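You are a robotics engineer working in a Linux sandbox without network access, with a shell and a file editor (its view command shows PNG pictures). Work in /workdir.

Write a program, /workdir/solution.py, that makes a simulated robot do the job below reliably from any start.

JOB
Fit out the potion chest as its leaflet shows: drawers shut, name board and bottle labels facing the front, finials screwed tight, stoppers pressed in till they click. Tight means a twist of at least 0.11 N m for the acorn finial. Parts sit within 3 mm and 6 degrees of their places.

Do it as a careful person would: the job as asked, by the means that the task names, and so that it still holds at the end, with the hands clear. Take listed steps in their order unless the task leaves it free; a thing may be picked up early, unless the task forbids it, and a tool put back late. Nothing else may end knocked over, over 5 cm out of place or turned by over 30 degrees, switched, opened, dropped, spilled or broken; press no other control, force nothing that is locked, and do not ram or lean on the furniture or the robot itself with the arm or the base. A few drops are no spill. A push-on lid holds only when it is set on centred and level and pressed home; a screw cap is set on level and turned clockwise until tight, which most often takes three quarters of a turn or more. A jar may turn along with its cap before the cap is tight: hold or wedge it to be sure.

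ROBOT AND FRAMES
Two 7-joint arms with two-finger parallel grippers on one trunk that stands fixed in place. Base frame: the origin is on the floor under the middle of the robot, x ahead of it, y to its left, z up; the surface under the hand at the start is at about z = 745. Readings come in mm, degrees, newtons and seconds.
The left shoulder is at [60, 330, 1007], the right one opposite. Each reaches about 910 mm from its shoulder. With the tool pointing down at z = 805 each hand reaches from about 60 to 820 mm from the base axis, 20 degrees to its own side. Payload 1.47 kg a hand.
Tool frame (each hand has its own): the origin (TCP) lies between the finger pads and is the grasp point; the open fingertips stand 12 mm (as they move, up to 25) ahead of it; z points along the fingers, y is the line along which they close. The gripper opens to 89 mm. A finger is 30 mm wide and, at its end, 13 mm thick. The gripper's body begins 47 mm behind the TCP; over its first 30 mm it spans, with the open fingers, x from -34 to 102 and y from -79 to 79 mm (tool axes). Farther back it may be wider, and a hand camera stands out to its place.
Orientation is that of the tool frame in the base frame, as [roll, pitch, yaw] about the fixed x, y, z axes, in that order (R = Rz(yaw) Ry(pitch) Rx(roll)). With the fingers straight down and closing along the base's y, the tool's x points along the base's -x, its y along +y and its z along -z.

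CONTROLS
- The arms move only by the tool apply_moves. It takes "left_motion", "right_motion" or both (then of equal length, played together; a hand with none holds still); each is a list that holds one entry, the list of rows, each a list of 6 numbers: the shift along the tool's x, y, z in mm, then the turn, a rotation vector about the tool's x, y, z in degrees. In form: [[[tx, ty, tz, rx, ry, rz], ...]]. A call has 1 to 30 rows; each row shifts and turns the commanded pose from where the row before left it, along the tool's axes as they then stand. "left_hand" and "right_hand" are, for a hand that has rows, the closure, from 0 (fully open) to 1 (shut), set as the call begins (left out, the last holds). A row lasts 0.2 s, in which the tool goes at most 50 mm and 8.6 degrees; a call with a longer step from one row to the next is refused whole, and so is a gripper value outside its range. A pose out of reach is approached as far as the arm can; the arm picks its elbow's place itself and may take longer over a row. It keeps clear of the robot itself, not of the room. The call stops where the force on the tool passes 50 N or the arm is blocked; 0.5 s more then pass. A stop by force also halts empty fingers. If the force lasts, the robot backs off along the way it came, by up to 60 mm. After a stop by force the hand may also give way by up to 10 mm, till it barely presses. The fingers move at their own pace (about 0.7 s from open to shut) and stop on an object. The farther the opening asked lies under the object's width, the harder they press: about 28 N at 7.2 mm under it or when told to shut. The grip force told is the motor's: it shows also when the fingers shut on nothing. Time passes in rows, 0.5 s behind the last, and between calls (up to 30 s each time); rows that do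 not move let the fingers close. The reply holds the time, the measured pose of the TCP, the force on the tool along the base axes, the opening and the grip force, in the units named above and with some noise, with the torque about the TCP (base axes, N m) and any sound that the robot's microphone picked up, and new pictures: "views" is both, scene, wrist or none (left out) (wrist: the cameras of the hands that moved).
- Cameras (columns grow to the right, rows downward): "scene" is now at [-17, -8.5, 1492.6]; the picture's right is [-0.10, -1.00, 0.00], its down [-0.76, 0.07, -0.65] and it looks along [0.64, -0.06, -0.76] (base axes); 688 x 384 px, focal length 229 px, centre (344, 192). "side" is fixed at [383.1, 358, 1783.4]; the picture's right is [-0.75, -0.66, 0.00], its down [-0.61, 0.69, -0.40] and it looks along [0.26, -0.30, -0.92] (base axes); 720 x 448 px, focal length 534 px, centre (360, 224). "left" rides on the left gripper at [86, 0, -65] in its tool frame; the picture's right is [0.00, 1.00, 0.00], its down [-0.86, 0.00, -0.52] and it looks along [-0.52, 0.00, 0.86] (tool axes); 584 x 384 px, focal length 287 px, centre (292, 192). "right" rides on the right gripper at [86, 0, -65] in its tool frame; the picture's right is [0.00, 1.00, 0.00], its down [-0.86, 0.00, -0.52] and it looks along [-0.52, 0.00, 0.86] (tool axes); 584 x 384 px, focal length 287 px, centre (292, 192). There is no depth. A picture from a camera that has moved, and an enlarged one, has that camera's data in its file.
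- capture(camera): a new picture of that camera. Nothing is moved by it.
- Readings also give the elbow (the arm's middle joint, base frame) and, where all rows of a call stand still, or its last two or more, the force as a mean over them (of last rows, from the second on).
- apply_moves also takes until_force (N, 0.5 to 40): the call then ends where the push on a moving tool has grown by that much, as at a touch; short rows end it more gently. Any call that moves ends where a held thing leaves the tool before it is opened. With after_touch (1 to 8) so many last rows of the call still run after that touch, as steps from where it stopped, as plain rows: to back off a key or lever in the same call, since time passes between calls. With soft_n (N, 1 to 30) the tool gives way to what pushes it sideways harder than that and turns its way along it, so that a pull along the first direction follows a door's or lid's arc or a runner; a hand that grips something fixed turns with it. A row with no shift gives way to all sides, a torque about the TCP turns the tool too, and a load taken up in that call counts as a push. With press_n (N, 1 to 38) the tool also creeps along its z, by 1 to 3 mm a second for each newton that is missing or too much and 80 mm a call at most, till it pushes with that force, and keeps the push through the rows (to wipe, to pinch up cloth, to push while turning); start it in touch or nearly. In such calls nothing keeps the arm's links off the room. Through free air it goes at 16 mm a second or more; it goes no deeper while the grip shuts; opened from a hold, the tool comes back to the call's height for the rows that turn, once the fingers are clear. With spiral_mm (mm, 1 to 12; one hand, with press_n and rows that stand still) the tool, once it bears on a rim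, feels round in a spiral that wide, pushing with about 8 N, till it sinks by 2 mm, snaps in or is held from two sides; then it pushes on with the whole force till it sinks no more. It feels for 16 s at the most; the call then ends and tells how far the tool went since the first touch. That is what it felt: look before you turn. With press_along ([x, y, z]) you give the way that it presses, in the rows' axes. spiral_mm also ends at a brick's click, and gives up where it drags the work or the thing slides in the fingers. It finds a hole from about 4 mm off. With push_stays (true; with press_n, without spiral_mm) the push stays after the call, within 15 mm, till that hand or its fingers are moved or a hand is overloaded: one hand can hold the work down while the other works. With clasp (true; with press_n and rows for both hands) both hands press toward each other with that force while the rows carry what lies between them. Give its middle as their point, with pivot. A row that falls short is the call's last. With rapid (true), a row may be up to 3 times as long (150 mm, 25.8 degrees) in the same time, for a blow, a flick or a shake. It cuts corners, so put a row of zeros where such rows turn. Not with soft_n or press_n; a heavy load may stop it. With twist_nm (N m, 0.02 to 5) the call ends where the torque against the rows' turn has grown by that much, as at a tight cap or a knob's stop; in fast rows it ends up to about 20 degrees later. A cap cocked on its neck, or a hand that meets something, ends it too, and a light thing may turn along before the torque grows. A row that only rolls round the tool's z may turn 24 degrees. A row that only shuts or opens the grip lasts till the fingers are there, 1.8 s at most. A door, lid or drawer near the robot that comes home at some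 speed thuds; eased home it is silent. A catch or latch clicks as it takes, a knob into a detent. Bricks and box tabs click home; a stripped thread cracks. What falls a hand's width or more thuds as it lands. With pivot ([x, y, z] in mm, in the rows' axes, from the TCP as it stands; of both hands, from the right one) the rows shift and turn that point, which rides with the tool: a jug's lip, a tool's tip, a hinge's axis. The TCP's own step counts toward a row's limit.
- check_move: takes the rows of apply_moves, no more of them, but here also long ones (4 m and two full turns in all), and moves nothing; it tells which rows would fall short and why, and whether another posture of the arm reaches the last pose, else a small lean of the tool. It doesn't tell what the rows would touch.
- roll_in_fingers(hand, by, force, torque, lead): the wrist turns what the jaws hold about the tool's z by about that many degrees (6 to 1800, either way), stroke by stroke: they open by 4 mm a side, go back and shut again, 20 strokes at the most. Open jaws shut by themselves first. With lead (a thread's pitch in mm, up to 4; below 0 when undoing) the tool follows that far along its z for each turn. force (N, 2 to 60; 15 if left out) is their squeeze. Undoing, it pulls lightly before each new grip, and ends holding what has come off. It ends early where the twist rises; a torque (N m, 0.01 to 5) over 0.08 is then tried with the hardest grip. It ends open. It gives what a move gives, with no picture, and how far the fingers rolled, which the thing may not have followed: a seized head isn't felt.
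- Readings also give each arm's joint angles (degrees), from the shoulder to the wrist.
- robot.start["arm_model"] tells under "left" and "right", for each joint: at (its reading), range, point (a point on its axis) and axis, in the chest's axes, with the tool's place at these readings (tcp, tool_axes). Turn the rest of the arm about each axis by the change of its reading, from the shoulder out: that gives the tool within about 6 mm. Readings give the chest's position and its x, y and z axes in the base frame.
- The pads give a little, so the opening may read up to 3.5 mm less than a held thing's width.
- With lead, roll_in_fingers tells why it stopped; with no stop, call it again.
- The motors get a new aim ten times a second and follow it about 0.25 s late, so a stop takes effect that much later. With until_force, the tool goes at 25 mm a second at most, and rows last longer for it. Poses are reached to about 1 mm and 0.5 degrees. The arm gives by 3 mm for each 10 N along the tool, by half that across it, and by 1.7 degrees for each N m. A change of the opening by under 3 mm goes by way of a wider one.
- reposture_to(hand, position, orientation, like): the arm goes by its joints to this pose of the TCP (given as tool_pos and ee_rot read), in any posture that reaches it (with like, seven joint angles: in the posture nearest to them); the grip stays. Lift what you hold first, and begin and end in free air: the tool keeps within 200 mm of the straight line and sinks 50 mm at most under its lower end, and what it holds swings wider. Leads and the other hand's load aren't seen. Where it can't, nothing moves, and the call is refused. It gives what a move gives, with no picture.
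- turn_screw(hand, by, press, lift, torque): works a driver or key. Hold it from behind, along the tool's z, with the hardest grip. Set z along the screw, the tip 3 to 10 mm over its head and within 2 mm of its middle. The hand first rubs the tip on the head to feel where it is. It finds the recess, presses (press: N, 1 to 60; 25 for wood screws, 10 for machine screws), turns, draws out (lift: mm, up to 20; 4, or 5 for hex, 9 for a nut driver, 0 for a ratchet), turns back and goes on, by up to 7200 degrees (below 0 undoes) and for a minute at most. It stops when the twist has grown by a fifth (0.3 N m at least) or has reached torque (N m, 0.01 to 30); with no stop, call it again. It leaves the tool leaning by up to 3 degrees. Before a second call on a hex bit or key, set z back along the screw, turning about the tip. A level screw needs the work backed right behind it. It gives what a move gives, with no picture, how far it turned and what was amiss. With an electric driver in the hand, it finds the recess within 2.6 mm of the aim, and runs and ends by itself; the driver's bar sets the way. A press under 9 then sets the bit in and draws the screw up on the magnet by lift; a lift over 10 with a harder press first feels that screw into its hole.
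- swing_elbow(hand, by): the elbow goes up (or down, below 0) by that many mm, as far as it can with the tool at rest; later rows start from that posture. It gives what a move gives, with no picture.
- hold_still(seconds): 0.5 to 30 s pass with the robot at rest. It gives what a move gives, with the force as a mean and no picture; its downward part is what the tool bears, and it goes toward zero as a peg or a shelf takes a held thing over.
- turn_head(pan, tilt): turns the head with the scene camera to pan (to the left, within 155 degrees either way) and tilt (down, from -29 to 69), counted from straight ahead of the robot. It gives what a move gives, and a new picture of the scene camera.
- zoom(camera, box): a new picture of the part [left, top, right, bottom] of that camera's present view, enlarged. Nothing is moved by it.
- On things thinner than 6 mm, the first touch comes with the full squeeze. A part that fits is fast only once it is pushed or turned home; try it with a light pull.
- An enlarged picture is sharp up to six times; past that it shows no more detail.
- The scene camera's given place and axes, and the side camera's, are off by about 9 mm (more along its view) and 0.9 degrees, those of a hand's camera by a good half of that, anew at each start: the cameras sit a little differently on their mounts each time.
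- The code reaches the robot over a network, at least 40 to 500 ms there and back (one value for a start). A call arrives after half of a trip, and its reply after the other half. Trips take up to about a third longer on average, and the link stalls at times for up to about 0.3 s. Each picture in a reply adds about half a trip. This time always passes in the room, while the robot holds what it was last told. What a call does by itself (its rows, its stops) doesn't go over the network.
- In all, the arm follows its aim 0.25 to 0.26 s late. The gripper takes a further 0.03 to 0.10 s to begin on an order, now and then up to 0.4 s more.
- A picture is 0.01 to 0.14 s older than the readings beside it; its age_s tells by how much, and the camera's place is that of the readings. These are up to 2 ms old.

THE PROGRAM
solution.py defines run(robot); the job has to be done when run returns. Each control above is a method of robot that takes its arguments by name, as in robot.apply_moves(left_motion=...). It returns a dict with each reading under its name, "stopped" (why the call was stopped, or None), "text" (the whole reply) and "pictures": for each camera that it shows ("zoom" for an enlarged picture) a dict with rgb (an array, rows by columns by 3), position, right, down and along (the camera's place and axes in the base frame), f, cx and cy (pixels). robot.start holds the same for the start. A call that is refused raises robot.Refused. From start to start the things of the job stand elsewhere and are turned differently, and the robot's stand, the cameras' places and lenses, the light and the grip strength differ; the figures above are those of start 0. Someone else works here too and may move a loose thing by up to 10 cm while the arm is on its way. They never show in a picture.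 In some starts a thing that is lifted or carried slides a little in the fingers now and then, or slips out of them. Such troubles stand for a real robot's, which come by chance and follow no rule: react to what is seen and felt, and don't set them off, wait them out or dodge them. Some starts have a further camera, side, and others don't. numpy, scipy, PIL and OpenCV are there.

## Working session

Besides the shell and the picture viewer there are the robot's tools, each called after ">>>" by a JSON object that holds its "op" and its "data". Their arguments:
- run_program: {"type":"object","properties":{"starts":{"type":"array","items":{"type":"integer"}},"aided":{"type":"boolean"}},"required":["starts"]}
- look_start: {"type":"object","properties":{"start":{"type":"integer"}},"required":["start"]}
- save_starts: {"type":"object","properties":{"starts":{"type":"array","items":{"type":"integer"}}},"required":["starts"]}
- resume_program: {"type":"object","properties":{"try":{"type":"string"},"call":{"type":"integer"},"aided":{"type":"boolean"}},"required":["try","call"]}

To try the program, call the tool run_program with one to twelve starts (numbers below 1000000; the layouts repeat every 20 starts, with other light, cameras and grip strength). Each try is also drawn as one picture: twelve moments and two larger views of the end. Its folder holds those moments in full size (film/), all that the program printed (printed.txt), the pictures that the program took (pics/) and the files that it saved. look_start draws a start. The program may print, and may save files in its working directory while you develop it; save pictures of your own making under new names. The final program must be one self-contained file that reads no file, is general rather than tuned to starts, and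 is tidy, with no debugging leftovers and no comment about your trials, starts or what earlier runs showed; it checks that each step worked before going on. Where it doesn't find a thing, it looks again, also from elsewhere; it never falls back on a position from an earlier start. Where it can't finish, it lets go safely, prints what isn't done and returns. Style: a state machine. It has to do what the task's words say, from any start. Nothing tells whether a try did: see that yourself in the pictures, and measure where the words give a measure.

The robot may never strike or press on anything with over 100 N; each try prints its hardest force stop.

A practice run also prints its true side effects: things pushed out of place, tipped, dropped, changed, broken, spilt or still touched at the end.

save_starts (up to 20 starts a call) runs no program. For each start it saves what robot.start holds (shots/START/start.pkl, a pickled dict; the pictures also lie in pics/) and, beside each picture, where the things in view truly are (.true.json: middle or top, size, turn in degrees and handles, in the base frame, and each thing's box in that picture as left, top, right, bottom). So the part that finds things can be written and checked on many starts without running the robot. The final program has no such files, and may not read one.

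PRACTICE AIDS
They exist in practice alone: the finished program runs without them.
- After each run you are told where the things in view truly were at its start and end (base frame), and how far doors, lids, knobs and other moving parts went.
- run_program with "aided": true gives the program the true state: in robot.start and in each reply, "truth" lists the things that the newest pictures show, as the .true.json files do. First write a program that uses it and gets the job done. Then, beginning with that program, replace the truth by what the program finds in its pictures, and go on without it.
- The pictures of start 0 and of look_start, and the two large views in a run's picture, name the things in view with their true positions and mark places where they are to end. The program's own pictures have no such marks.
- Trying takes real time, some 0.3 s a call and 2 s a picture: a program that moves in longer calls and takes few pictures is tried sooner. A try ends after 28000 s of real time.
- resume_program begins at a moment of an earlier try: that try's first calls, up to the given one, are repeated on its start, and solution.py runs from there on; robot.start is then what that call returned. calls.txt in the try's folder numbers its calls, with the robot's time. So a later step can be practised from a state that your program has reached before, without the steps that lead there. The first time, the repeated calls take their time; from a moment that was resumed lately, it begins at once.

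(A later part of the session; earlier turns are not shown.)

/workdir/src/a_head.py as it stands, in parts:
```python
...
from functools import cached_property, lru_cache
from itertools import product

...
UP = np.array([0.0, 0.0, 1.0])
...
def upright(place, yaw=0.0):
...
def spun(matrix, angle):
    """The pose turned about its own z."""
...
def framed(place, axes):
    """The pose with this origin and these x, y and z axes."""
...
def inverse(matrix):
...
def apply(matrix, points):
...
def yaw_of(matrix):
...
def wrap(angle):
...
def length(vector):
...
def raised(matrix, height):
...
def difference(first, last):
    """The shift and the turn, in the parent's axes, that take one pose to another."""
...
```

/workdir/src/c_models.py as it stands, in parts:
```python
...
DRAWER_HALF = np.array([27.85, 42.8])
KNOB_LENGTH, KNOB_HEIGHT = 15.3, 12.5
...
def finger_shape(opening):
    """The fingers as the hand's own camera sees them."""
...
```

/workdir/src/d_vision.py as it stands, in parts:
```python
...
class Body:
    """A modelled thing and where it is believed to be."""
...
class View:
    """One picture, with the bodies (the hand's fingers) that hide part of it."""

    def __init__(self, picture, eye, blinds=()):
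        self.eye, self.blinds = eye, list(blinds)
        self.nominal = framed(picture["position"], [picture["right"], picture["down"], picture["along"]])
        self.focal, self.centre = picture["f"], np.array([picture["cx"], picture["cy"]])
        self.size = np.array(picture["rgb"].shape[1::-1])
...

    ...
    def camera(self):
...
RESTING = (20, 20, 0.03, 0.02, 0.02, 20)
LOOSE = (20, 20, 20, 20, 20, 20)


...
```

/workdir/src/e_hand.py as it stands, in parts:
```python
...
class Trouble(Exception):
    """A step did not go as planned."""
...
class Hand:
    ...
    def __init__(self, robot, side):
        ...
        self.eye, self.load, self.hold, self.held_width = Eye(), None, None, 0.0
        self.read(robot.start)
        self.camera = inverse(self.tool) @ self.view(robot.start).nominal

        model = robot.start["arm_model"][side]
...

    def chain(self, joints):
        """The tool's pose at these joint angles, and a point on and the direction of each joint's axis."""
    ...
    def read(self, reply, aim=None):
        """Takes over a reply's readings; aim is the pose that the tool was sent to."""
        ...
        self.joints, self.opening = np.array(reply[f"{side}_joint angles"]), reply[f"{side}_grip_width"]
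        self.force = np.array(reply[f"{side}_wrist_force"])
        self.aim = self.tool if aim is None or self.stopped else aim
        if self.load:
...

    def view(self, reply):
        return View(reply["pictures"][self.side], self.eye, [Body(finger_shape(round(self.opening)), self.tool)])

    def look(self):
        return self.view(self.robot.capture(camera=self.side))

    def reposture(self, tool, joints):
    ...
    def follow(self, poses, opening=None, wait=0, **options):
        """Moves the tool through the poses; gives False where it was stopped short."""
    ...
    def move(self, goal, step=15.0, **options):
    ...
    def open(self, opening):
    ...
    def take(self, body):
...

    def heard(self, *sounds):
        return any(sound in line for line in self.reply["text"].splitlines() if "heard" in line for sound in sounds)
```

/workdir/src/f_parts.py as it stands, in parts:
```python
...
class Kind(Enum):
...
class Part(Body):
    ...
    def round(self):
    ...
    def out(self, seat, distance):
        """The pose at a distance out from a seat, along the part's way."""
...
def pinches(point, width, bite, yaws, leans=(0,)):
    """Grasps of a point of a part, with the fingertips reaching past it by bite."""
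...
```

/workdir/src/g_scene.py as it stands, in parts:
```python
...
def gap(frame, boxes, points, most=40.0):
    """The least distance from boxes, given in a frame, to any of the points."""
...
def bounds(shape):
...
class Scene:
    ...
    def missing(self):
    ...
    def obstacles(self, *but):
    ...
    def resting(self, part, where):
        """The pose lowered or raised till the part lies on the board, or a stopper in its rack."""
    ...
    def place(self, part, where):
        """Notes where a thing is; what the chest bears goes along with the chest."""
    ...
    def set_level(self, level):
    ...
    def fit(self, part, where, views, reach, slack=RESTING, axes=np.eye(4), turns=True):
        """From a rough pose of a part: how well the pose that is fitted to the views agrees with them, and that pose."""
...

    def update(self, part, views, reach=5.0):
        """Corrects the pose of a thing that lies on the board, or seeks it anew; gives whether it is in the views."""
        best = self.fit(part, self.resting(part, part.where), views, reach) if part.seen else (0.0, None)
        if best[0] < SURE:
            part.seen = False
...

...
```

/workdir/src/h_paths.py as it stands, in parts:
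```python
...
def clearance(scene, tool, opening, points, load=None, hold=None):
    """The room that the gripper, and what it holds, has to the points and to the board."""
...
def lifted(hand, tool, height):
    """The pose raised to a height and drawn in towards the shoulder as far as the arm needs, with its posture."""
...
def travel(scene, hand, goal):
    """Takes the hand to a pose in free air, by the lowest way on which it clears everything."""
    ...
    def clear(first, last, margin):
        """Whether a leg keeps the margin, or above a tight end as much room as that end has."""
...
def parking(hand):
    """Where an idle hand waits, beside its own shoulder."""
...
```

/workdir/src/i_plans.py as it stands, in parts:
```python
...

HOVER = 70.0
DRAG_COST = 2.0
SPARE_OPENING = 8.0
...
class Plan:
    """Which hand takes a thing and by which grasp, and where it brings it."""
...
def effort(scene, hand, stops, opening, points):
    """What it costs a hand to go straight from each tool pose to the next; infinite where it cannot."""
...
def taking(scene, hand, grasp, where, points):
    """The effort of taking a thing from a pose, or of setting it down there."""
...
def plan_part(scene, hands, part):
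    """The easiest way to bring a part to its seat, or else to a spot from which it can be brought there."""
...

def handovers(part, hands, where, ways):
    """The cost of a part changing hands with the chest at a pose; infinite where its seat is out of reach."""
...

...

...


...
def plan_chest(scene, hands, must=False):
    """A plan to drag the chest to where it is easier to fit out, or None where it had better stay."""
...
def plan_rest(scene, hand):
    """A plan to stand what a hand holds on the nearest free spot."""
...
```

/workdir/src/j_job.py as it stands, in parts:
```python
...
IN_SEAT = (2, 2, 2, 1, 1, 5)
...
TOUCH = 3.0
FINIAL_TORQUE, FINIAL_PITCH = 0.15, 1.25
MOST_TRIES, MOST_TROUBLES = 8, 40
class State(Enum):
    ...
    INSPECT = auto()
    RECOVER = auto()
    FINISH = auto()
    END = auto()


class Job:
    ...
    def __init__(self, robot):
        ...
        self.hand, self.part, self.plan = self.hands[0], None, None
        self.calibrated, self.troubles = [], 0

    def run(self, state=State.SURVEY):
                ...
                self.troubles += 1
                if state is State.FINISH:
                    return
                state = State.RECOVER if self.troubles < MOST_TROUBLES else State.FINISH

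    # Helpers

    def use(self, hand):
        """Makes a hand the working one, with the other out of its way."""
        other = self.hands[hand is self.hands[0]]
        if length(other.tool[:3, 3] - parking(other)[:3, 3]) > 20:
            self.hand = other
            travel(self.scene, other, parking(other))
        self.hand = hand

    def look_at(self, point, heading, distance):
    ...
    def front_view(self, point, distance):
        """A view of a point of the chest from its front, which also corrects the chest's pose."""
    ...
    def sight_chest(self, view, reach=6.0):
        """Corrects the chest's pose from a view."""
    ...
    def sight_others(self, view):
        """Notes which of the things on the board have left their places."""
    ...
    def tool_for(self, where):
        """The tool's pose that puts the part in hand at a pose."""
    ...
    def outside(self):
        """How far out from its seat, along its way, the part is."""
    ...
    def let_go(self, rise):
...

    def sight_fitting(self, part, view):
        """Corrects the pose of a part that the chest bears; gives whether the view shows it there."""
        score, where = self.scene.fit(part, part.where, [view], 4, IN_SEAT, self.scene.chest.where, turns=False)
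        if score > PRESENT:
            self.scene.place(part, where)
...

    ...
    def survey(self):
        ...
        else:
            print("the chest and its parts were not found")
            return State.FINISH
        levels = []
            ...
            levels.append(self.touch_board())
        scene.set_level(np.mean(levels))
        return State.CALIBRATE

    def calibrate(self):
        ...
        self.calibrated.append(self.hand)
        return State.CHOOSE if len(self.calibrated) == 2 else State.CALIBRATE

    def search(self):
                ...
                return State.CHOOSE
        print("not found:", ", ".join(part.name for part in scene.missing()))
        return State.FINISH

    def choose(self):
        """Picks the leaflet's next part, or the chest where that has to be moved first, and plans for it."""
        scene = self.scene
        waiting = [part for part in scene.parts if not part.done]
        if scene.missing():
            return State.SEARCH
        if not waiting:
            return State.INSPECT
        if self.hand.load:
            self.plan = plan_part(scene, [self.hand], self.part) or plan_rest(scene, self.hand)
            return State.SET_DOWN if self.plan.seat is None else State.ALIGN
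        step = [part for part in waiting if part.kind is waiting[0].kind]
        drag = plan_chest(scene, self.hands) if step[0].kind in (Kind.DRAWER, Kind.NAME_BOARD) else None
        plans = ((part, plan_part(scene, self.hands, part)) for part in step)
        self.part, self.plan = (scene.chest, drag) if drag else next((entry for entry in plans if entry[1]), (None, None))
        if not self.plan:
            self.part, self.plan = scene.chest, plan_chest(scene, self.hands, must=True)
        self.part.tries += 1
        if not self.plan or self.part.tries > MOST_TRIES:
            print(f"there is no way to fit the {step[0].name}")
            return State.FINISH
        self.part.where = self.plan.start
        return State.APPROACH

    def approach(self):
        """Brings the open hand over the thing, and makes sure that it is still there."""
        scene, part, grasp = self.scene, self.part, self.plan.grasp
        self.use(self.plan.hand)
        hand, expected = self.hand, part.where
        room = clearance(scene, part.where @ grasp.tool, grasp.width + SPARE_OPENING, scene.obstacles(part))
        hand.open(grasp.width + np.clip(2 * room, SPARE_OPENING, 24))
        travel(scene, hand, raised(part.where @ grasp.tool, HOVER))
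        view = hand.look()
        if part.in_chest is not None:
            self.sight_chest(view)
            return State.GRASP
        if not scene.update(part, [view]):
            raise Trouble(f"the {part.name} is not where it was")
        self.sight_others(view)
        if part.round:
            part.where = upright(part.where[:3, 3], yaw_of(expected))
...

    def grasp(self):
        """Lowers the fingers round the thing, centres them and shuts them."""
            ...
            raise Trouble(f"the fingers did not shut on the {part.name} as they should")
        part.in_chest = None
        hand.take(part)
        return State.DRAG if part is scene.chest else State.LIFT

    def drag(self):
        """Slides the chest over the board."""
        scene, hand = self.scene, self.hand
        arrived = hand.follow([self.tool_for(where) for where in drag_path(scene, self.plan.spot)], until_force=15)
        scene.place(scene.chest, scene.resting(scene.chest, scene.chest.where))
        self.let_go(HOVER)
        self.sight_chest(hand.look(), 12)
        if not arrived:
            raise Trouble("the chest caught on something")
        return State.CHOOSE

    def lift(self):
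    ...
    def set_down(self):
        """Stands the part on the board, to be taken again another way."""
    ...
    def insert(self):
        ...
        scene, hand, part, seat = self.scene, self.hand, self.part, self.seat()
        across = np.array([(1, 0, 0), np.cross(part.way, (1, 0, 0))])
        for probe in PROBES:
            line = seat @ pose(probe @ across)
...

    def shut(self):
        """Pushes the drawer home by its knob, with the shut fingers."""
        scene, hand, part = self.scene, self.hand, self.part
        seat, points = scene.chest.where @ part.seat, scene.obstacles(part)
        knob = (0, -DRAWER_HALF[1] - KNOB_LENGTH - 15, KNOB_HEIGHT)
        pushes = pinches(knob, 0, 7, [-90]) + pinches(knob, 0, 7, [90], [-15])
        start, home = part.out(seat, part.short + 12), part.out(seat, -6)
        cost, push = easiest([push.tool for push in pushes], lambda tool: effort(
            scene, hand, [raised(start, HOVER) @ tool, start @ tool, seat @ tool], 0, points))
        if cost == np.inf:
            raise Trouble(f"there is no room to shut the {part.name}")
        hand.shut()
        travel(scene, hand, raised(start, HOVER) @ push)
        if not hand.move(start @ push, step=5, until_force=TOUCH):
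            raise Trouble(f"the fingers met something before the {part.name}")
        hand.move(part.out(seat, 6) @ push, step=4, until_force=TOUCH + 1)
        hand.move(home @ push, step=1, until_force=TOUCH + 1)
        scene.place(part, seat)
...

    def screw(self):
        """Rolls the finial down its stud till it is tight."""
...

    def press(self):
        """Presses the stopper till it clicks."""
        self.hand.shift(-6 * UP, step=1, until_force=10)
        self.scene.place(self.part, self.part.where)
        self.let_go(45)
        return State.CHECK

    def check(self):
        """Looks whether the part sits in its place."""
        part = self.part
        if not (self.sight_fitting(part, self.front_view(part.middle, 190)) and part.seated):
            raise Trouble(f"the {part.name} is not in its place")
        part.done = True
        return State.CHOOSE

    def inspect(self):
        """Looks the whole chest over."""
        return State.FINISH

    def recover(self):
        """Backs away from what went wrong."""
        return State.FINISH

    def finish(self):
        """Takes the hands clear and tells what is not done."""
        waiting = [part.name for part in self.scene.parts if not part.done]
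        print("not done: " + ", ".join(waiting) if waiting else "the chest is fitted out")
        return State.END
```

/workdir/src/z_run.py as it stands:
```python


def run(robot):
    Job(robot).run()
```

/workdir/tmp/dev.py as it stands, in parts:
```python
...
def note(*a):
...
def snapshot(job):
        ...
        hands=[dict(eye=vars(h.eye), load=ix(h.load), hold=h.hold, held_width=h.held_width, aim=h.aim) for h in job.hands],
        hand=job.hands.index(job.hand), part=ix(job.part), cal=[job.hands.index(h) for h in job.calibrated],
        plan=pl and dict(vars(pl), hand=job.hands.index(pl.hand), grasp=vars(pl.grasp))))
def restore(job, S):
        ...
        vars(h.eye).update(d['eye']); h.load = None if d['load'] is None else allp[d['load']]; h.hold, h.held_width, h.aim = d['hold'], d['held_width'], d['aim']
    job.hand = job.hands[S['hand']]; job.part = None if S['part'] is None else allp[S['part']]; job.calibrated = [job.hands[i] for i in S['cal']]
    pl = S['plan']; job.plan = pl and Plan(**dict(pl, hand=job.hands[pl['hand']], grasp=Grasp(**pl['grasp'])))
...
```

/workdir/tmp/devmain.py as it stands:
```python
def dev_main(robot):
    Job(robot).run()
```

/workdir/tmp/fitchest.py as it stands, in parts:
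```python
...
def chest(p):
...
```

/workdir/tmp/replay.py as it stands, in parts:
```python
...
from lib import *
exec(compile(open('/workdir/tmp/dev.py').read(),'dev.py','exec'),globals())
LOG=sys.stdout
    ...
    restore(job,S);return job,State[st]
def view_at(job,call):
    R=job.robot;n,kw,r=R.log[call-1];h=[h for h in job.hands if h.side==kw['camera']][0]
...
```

```bash
cd /workdir && cp -r src tmp/src_bak2 && python - <<'E'
def sub(p,*pairs):
    s=open(p).read()
    for a,b in pairs:
        assert a in s,(p,a)
        s=s.replace(a,b)
    open(p,'w').write(s)
def cut(p,a,b,new):
    s=open(p).read();i=s.index(a);j=s.index(b,i) if b else len(s);open(p,'w').write(s[:i]+new+s[j:])

sub('src/d_vision.py',
('''    """One picture, with the bodies (the hand's fingers) that hide part of it."""

    def __init__(self, picture, eye, blinds=()):
        self.eye, self.blinds = eye, list(blinds)
        self.nominal = framed(picture["position"], [picture["right"], picture["down"], picture["along"]])
''','''    """One picture, with its camera's nominal pose and the bodies (the hand's fingers) that hide part of it."""

    def __init__(self, picture, nominal, eye, blinds):
        self.nominal, self.eye, self.blinds = nominal, eye, blinds
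'''),
("LOOSE = (20, 20, 20, 20, 20, 20)\n",""))

sub('src/e_hand.py',
('''        self.read(robot.start)
        self.camera = inverse(self.tool) @ self.view(robot.start).nominal
''','''        self.sounds = ""
        self.read(robot.start)
        picture = robot.start["pictures"][side]
        axes = [picture[axis] for axis in ("right", "down", "along")]
        self.camera = inverse(self.tool) @ framed(picture["position"], axes)
        self.view(robot.start)
'''),
('''        return View(reply["pictures"][self.side], self.eye, [Body(finger_shape(round(self.opening)), self.tool)])

    def look(self):
        return self.view(self.robot.capture(camera=self.side))
''','''        fingers = Body(finger_shape(round(self.opening)), self.tool)
        return View(reply["pictures"][self.side], self.tool @ self.camera, self.eye, [fingers])

    def look(self):
        """A picture that is taken at rest, together with the readings."""
        self.follow([self.aim], views="wrist")
        return self.view(self.reply)
'''),
('''        self.force = np.array(reply[f"{side}_wrist_force"])
''','''        self.sounds += "".join(line for line in reply["text"].splitlines() if "heard" in line)
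'''))
cut('src/e_hand.py','\n    def heard(',None,'')

sub('src/g_scene.py',
('''    def update(self, part, views, reach=5.0):
        """Corrects the pose of a thing that lies on the board, or seeks it anew; gives whether it is in the views."""
        best = self.fit(part, self.resting(part, part.where), views, reach) if part.seen else (0.0, None)
''','''    def update(self, part, views, turns=True):
        """Corrects the pose of a thing that lies on the board, or seeks it anew; gives whether it is in the views."""
        best = self.fit(part, self.resting(part, part.where), views, 5, turns=turns) if part.seen else (0.0, None)
'''))

sub('src/i_plans.py',("HOVER = 70.0","HOVER = 78.0"),
('''def handovers(''','''def plan_push(scene, hands, part):
    """The easiest way to push a drawer home by its knob, with the shut fingers."""
    seat, points = scene.chest.where @ part.seat, scene.obstacles(part)
    knob = (0, -DRAWER_HALF[1] - KNOB_LENGTH - 15, KNOB_HEIGHT)
    start = part.out(seat, part.short + 12)
    ways = [(rank + effort(scene, hand, [stop @ push.tool for stop in (raised(start, HOVER), start, seat)], 0, points),
             Plan(hand, push, start, seat=part.seat))
            for rank, hand in enumerate(hands) for push in pinches(knob, 0, 7, [-90]) + pinches(knob, 0, 7, [90], [-15])]
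    cost, plan = min(ways, key=lambda way: way[0])
    if cost == np.inf:
        raise Trouble(f"there is no room to shut the {part.name}")
    return plan


def handovers('''))

J='src/j_job.py'
sub(J,("FINIAL_TORQUE, FINIAL_PITCH = 0.15","FINIAL_TORQUE, FINIAL_PITCH = 0.17"),
("    RECOVER = auto()\n","    RECOVER = auto()\n    GIVE_UP = auto()\n"),
("        self.calibrated, self.troubles = [], 0\n","        self.surveyed, self.calibrated, self.troubles = False, [], 0\n"),
('''                if state is State.FINISH:
                    return
                state = State.RECOVER if self.troubles < MOST_TROUBLES else State.FINISH
''','''                state = {State.GIVE_UP: State.FINISH, State.FINISH: State.END}.get(
                    state, State.RECOVER if self.troubles < MOST_TROUBLES else State.GIVE_UP)
'''),
('''    def use(self, hand):
        """Makes a hand the working one, with the other out of its way."""
        other = self.hands[hand is self.hands[0]]
        if length(other.tool[:3, 3] - parking(other)[:3, 3]) > 20:
            self.hand = other
            travel(self.scene, other, parking(other))
        self.hand = hand
''','''    def other(self, hand):
        return self.hands[hand is self.hands[0]]

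    def park(self, hand):
        if length(hand.tool[:3, 3] - parking(hand)[:3, 3]) > 20:
            self.hand = hand
            travel(self.scene, hand, parking(hand))

    def use(self, hand):
        """Makes a hand the working one, with the other out of its way."""
        self.park(self.other(hand))
        self.hand = hand
'''),
('''        score, where = self.scene.fit(part, part.where, [view], 4, IN_SEAT, self.scene.chest.where, turns=False)
''','''        score, where = self.scene.fit(part, part.where, [view], 4, IN_SEAT, self.scene.chest.where, turns)
'''),
("def sight_fitting(self, part, view):","def sight_fitting(self, part, view, turns=False):"),
('''            print("the chest and its parts were not found")
            return State.FINISH''','''            print("the chest and its parts were not found")
            return State.GIVE_UP'''),
('''        scene.set_level(np.mean(levels))
''','''        scene.set_level(np.mean(levels))
        self.surveyed = True
'''),
('''        print("not found:", ", ".join(part.name for part in scene.missing()))
        return State.FINISH''','''        print("not found:", ", ".join(part.name for part in scene.missing()))
        return State.GIVE_UP'''),
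("return State.CHOOSE if len(self.calibrated) == 2 else State.CALIBRATE","return State.CHOOSE"))

cut(J,'    def choose(self):','    def grasp(self):','''    def choose(self):
        """Picks the leaflet's next part, or the chest where that has to be moved first, and plans for it."""
        scene = self.scene
        waiting = [part for part in scene.parts if not part.done]
        if len(self.calibrated) < 2:
            return State.CALIBRATE if self.surveyed else State.SURVEY
        if scene.missing():
            return State.SEARCH
        if not waiting:
            return State.INSPECT
        step = [part for part in waiting if part.kind is waiting[0].kind]
        if self.hand.load:
            self.part.tries += 1
            again = self.part.tries % 3 > 0 and plan_part(scene, [self.hand], self.part)
            self.plan = again or plan_rest(scene, self.hand)
            return State.SET_DOWN if self.plan.seat is None else State.ALIGN
        ajar = [part for part in step if part.kind is Kind.DRAWER and part.in_chest is not None]
        if ajar:
            self.part, self.plan = ajar[0], plan_push(scene, self.hands, ajar[0])
        else:
            drag = plan_chest(scene, self.hands) if step[0].kind in (Kind.DRAWER, Kind.NAME_BOARD) else None
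            plans = chain([(scene.chest, drag)], ((part, plan_part(scene, self.hands, part)) for part in step))
            self.part, self.plan = next((entry for entry in plans if entry[1]), None) or (
                scene.chest, plan_chest(scene, self.hands, must=True))
        self.part.tries += 1
        if not self.plan or self.part.tries > MOST_TRIES:
            print(f"there is no way to fit the {step[0].name}")
            return State.GIVE_UP
        return State.SHUT if ajar else State.APPROACH

    def approach(self):
        """Brings the open hand over the thing, and makes sure that it is still there."""
        scene, part, grasp = self.scene, self.part, self.plan.grasp
        self.use(self.plan.hand)
        hand, expected = self.hand, self.plan.start
        scene.place(part, expected)
        room = clearance(scene, expected @ grasp.tool, grasp.width + SPARE_OPENING, scene.obstacles(part))
        hand.open(grasp.width + np.clip(2 * room, SPARE_OPENING, 24))
        travel(scene, hand, raised(expected @ grasp.tool, HOVER))
        view = hand.look()
        if part.in_chest is not None:
            self.sight_chest(view)
            return State.GRASP
        if not scene.update(part, [view], turns=part.kind is Kind.BOTTLE):
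            raise Trouble(f"the {part.name} is not where it was")
        self.sight_others(view)
        if part.round:
            part.where = upright(part.where[:3, 3], yaw_of(expected))
        if part.kind is Kind.BOTTLE and apply(inverse(part.where), view.camera[:3, 3])[1] > -25:
            # The label is out of sight: look for it a third of a turn farther on.
            spins = [spun(part.where, angle) for angle in range(0, 360, part.period)]
            part.where = min(spins, key=lambda spin: abs(wrap(yaw_of(spin) - yaw_of(expected) - 120)))
        shift, turn = difference(expected, part.where)
        in_reach = taking(scene, hand, grasp, part.where, scene.obstacles(part)) < np.inf
        return State.GRASP if in_reach and length(shift) < 12 and length(turn) < 12 and not scene.missing() else State.CHOOSE

''')
sub(J,('''        part.in_chest = None
        hand.take(part)
        return State.DRAG if part is scene.chest else State.LIFT
''','''        hand.take(part)
        if part.round and part.in_chest is not None and self.outside() < part.entry - 2.5:
            return State.SCREW if part.kind is Kind.FINIAL else State.PRESS
        part.in_chest = None
        return State.DRAG if part is scene.chest else State.LIFT
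'''),
('''        across = np.array([(1, 0, 0), np.cross(part.way, (1, 0, 0))])
''','''        across, hand.sounds = np.array([(1, 0, 0), np.cross(part.way, (1, 0, 0))]), ""
'''),
('''        self.let_go(HOVER)
        return State.SHUT if part.kind is Kind.DRAWER else State.CHECK
''','''        self.let_go(HOVER)
        if part.kind is not Kind.DRAWER:
            return State.CHECK
        self.plan = plan_push(scene, [hand, self.other(hand)], part)
        return State.SHUT
'''))
cut(J,'    def shut(self):','    def screw(self):','''    def shut(self):
        """Pushes the drawer home by its knob, with the shut fingers."""
        self.use(self.plan.hand)
        scene, hand, part, push, seat = self.scene, self.hand, self.part, self.plan.grasp.tool, self.seat()
        hand.shut()
        travel(scene, hand, raised(self.plan.start, HOVER) @ push)
        if not hand.move(self.plan.start @ push, step=5, until_force=TOUCH):
            raise Trouble(f"the fingers met something before the {part.name}")
        hand.move(part.out(seat, 6) @ push, step=4, until_force=TOUCH + 1)
        hand.move(part.out(seat, -5) @ push, step=1, until_force=TOUCH + 1)
        left = apply(inverse(seat) @ hand.tool @ inverse(push), (0, 0, 0)) @ part.way
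        scene.place(part, part.out(seat, left if left > 4 else 0))
        hand.move(part.out(part.where, 12) @ push, step=10)
        hand.shift(HOVER * UP)
        return State.CHECK

''')
cut(J,'    def press(self):',None,'''    def press(self):
        """Presses the stopper till it clicks, harder where it does not."""
        hand, part = self.hand, self.part
        for force in (8, 15, 25):
            hand.shift(-10 * UP, step=1, until_force=force)
            clicked = "snap" in hand.sounds or "click" in hand.sounds
            if clicked:
                break
        self.scene.place(part, self.seat())
        self.let_go(45)
        if not clicked and part.tries < 3:
            raise Trouble(f"the {part.name} did not click")
        return State.CHECK

    def check(self):
        """Looks from the chest's front whether the part sits in its place."""
        part = self.part
        if not self.sight_fitting(part, self.front_view(part.middle, 190), turns=True):
            part.seen, part.in_chest = False, None
            raise Trouble(f"the {part.name} is not in the chest")
        if not part.seated:
            raise Trouble(f"the {part.name} does not sit in its place")
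        part.done = True
        return State.CHOOSE

    def inspect(self):
        """Looks the whole chest over, one half after the other, for a part that has left its place since."""
        scene = self.scene
        for side in (-1, 1):
            view = self.front_view(apply(scene.chest.where, (50 * side, 0, 110)), 240)
            for part in [part for part in scene.parts if side * part.seat[0, 3] >= 0]:
                if not (self.sight_fitting(part, view) and part.seated):
                    self.part, part.done = part, False
                    part.tries += 1
                    return State.CHECK if part.tries <= MOST_TRIES else State.GIVE_UP
        return State.FINISH

    def recover(self):
        """Backs the hand away from what went wrong; it keeps a part that is free to come along."""
        scene, hand = self.scene, self.hand
        part = hand.load
        if part and part.way != (0, 0, 1) and gap(scene.chest.where, bounds(scene.chest.shape), apply(part.where, part.shape.corners)) < 5:
            hand.move(self.tool_for(part.out(part.where, part.entry + 8 - self.outside())), step=3, until_force=10)
        if part is scene.chest or part and part.in_chest is not None:
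            self.let_go(0)
        elif not part and hand.opening < 80:
            hand.open(hand.opening + 12)
        if clearance(scene, hand.tool, hand.opening, scene.obstacles(hand.load), hand.load, hand.hold) < 30:
            if not hand.move(lifted(hand, hand.tool, hand.tool[2, 3] + 60)[0], step=5, until_force=12):
                self.let_go(60)
        return State.CHOOSE

    def give_up(self):
        """Stands what the working hand still holds on the board."""
        if self.hand.load:
            self.plan = plan_rest(self.scene, self.hand)
            self.set_down()
        return State.FINISH

    def finish(self):
        """Tells what is not done and takes the hands clear."""
        waiting = [part.name for part in self.scene.parts if not part.done]
        print("not done: " + ", ".join(waiting) if waiting else "the chest is fitted out")
        if self.hand.load:
            self.hand.shift(-300 * UP, step=5, until_force=TOUCH)
            self.let_go(HOVER)
        self.park(self.hand)
        return State.END
''')
sub('src/a_head.py',("from itertools import product","from itertools import chain, product"))

# dev tools
sub('tmp/dev.py',("            else:\n                extra","            elif kw.get('views'): note(s.n, 'capture', k, [(t['name'][:12], t['centre'], t['yaw'], t.get('tilt')) for t in r.get('truth', []) if length(np.array(t['centre']) - r[k + '_tool_pos']) < 65 and 'project' not in t['name']] or '', r['stopped'] or '')\n            else:\n                extra"),
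("cal=[job","surveyed=job.surveyed, cal=[job"),("    job.hand = job.hands[S['hand']];","    job.surveyed = S.get('surveyed', True); job.hand = job.hands[S['hand']];"))
cut('tmp/replay.py','def view_at',None,'''def side_of(entry):
    n,kw,r=entry
    if isinstance(r,str): return None
    return kw['camera'] if n=='capture' else ('left' if 'left_motion' in kw else 'right') if kw.get('views') else None
def view_at(job,call):
    R=job.robot;r=R.log[call-1][2];h=[h for h in job.hands if h.side==side_of(R.log[call-1])][0]
    h.read([r for _,_,r in R.log[:call] if not isinstance(r,str) and 'left_tool_pos' in r][-1]);v=h.view(r);v.truth=r.get('truth');return v
''')
E
python tmp/resume.py 019_start8 453 GRASP
```

```text
1912 solution.py
resume 019_start8 call 453 GRASP
```

>>> {"op": "resume_program", "data": {"try": "019_start8", "call": 453, "aided": true}}

```text
start 8: the program ran to its end; ended at 1265 s after 123 calls; force stops 0; side effects: none; picture: runs/023_start8/film.png
truly, at the start (base frame, mm): potion chest middle [520.0, -80.0, 854.0], turned -90.0 degrees; pink chest drawer middle [319.0, 215.0, 773.0], turned -90.0 degrees; cream chest drawer middle [319.0, 120.0, 773.0], turned -90.0 degrees; blue chest drawer middle [319.0, 310.0, 773.0], turned -90.0 degrees; potions name board middle [552.0, 210.0, 783.0], turned -90.0 degrees; purple potion bottle middle [452.0, 240.0, 789.0], turned -65.0 degrees; teal potion bottle middle [477.0, 170.0, 789.0], turned -120.0 degrees; orange potion bottle middle [477.0, 310.0, 789.0], turned -105.0 degrees; red potion bottle middle [406.0, 172.0, 789.0], turned 50.0 degrees; acorn finial middle [447.0, 90.0, 770.0], turned 90.0 degrees; acorn finial middle [509.0, 82.0, 770.0], turned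 140.0 degrees; cork stopper middle [282.0, 10.0, 770.0], turned 90.0 degrees; cork stopper middle [282.0, -50.0, 770.0], turned 90.0 degrees; cork stopper middle [282.0, -110.0, 770.0], turned 90.0 degrees; cork stopper middle [282.0, -170.0, 770.0], turned 90.0 degrees; chest project board middle [417.0, 60.0, 755.0], turned -90.0 degrees
truly, at the end (base frame, mm): potion chest middle [521.0, -80.0, 854.0], turned -90.0 degrees; pink chest drawer middle [513.0, -14.0, 789.0], turned -90.0 degrees; cream chest drawer middle [513.0, -81.0, 789.0], turned -90.0 degrees; blue chest drawer middle [512.0, -146.0, 789.0], turned -90.0 degrees; potions name board middle [559.0, -80.0, 931.0], turned -90.0 degrees; purple potion bottle middle [507.0, -5.0, 853.0], turned -92.0 degrees; teal potion bottle middle [507.0, -55.0, 853.0], turned -85.0 degrees; orange potion bottle middle [507.0, -105.0, 853.0], turned -90.0 degrees; red potion bottle middle [507.0, -155.0, 853.0], turned -92.0 degrees; acorn finial middle [559.0, 17.0, 961.0], turned 56.0 degrees; acorn finial middle [559.0, -178.0, 961.0], turned 88.0 degrees; cork stopper middle [282.0, 10.0, 770.0], turned 90.0 degrees; cork stopper middle [416.0, -59.0, 767.0], turned -129.0 degrees; cork stopper middle [507.0, -5.0, 892.0], turned 1.0 degrees; cork stopper middle [282.0, -170.0, 770.0], turned 90.0 degrees; folded green t-shirt middle [407.0, 505.0, 776.0], turned -89.0 degrees
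align: the teal bottle is not in its socket
align: the teal bottle is not in its socket
align: the teal bottle is not in its socket
align: the teal bottle is not in its socket
align: the teal bottle is not in its socket
align: the teal bottle is not in its socket
there is no way to fit the teal bottle's stopper
not done: teal bottle's stopper, orange bottle's stopper, red bottle's stopper
real 295 cpu 28 sim 1264 calls 576
```

```bash
cd /workdir && ls src tmp runs && wc -l src/*.py && cat build.sh
```

```text
runs:
002_start0
003_start0
004_start0
005_start0
006_start3
007_start2
008_start8
009_start8
011_start0
011_start10
011_start13
011_start2
011_start38
011_start7
012_start2
012_start8
013_start2
013_start8
014_start8
015_start8
016_start8
017_start8
018_start8
019_start8
020_start8
021_start8
022_start8
023_start8

src:
a_head.py
b_colours.py
c_models.py
d_vision.py
e_hand.py
f_parts.py
g_scene.py
h_paths.py
i_plans.py
j_job.py
z_run.py

tmp:
a.txt
arm.py
b.txt
ba.py
ba2.py
base.py
dev.py
devmain.py
exp.py
eyes.pkl
fitchest.py
fitcol.py
fitparts.py
lay.py
lib.py
m.png
m2.png
mont.py
old_pix.pkl
pfit.py
pix_a.pkl
pix_b.pkl
prof
r_cf0.png
r_cf1.png
r_ck0.png
r_cp0.png
r_cp2.png
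r_cp3.png
r_ct0.png
r_dr1.png
r_fi0.png
r_leafz0.png
r_leafz1.png
r_leafz2.png
r_leafz3.png
r_nb0.png
r_nb1.png
rect.py
replay.py
resmain.py
resume.py
scene0.png
scene1.png
sfm.py
side0.png
side1.png
src_bak1
src_bak2
t1.py
t2.py
t3.py
t4.py
t5.py
t6.py
t7.py
t7b.py
t8.py
t9.py
tplan.py
tr.sh
v1.py
v2.py
v3.py
v4.py
v5.py
v6.py
v7.py
  187 src/a_head.py
   59 src/b_colours.py
  117 src/c_models.py
  257 src/d_vision.py
  169 src/e_hand.py
   97 src/f_parts.py
  166 src/g_scene.py
   73 src/h_paths.py
  204 src/i_plans.py
  488 src/j_job.py
    4 src/z_run.py
 1821 total
#!/bin/bash
# build.sh final | dev [main file]
cd /workdir
cat src/[a-y]_*.py > solution.py
if [ "$1" != final ]; then cat tmp/dev.py ${2:-tmp/devmain.py} >> solution.py; else cat src/z_run.py >> solution.py; fi
python -m py_compile solution.py && wc -l solution.py
```

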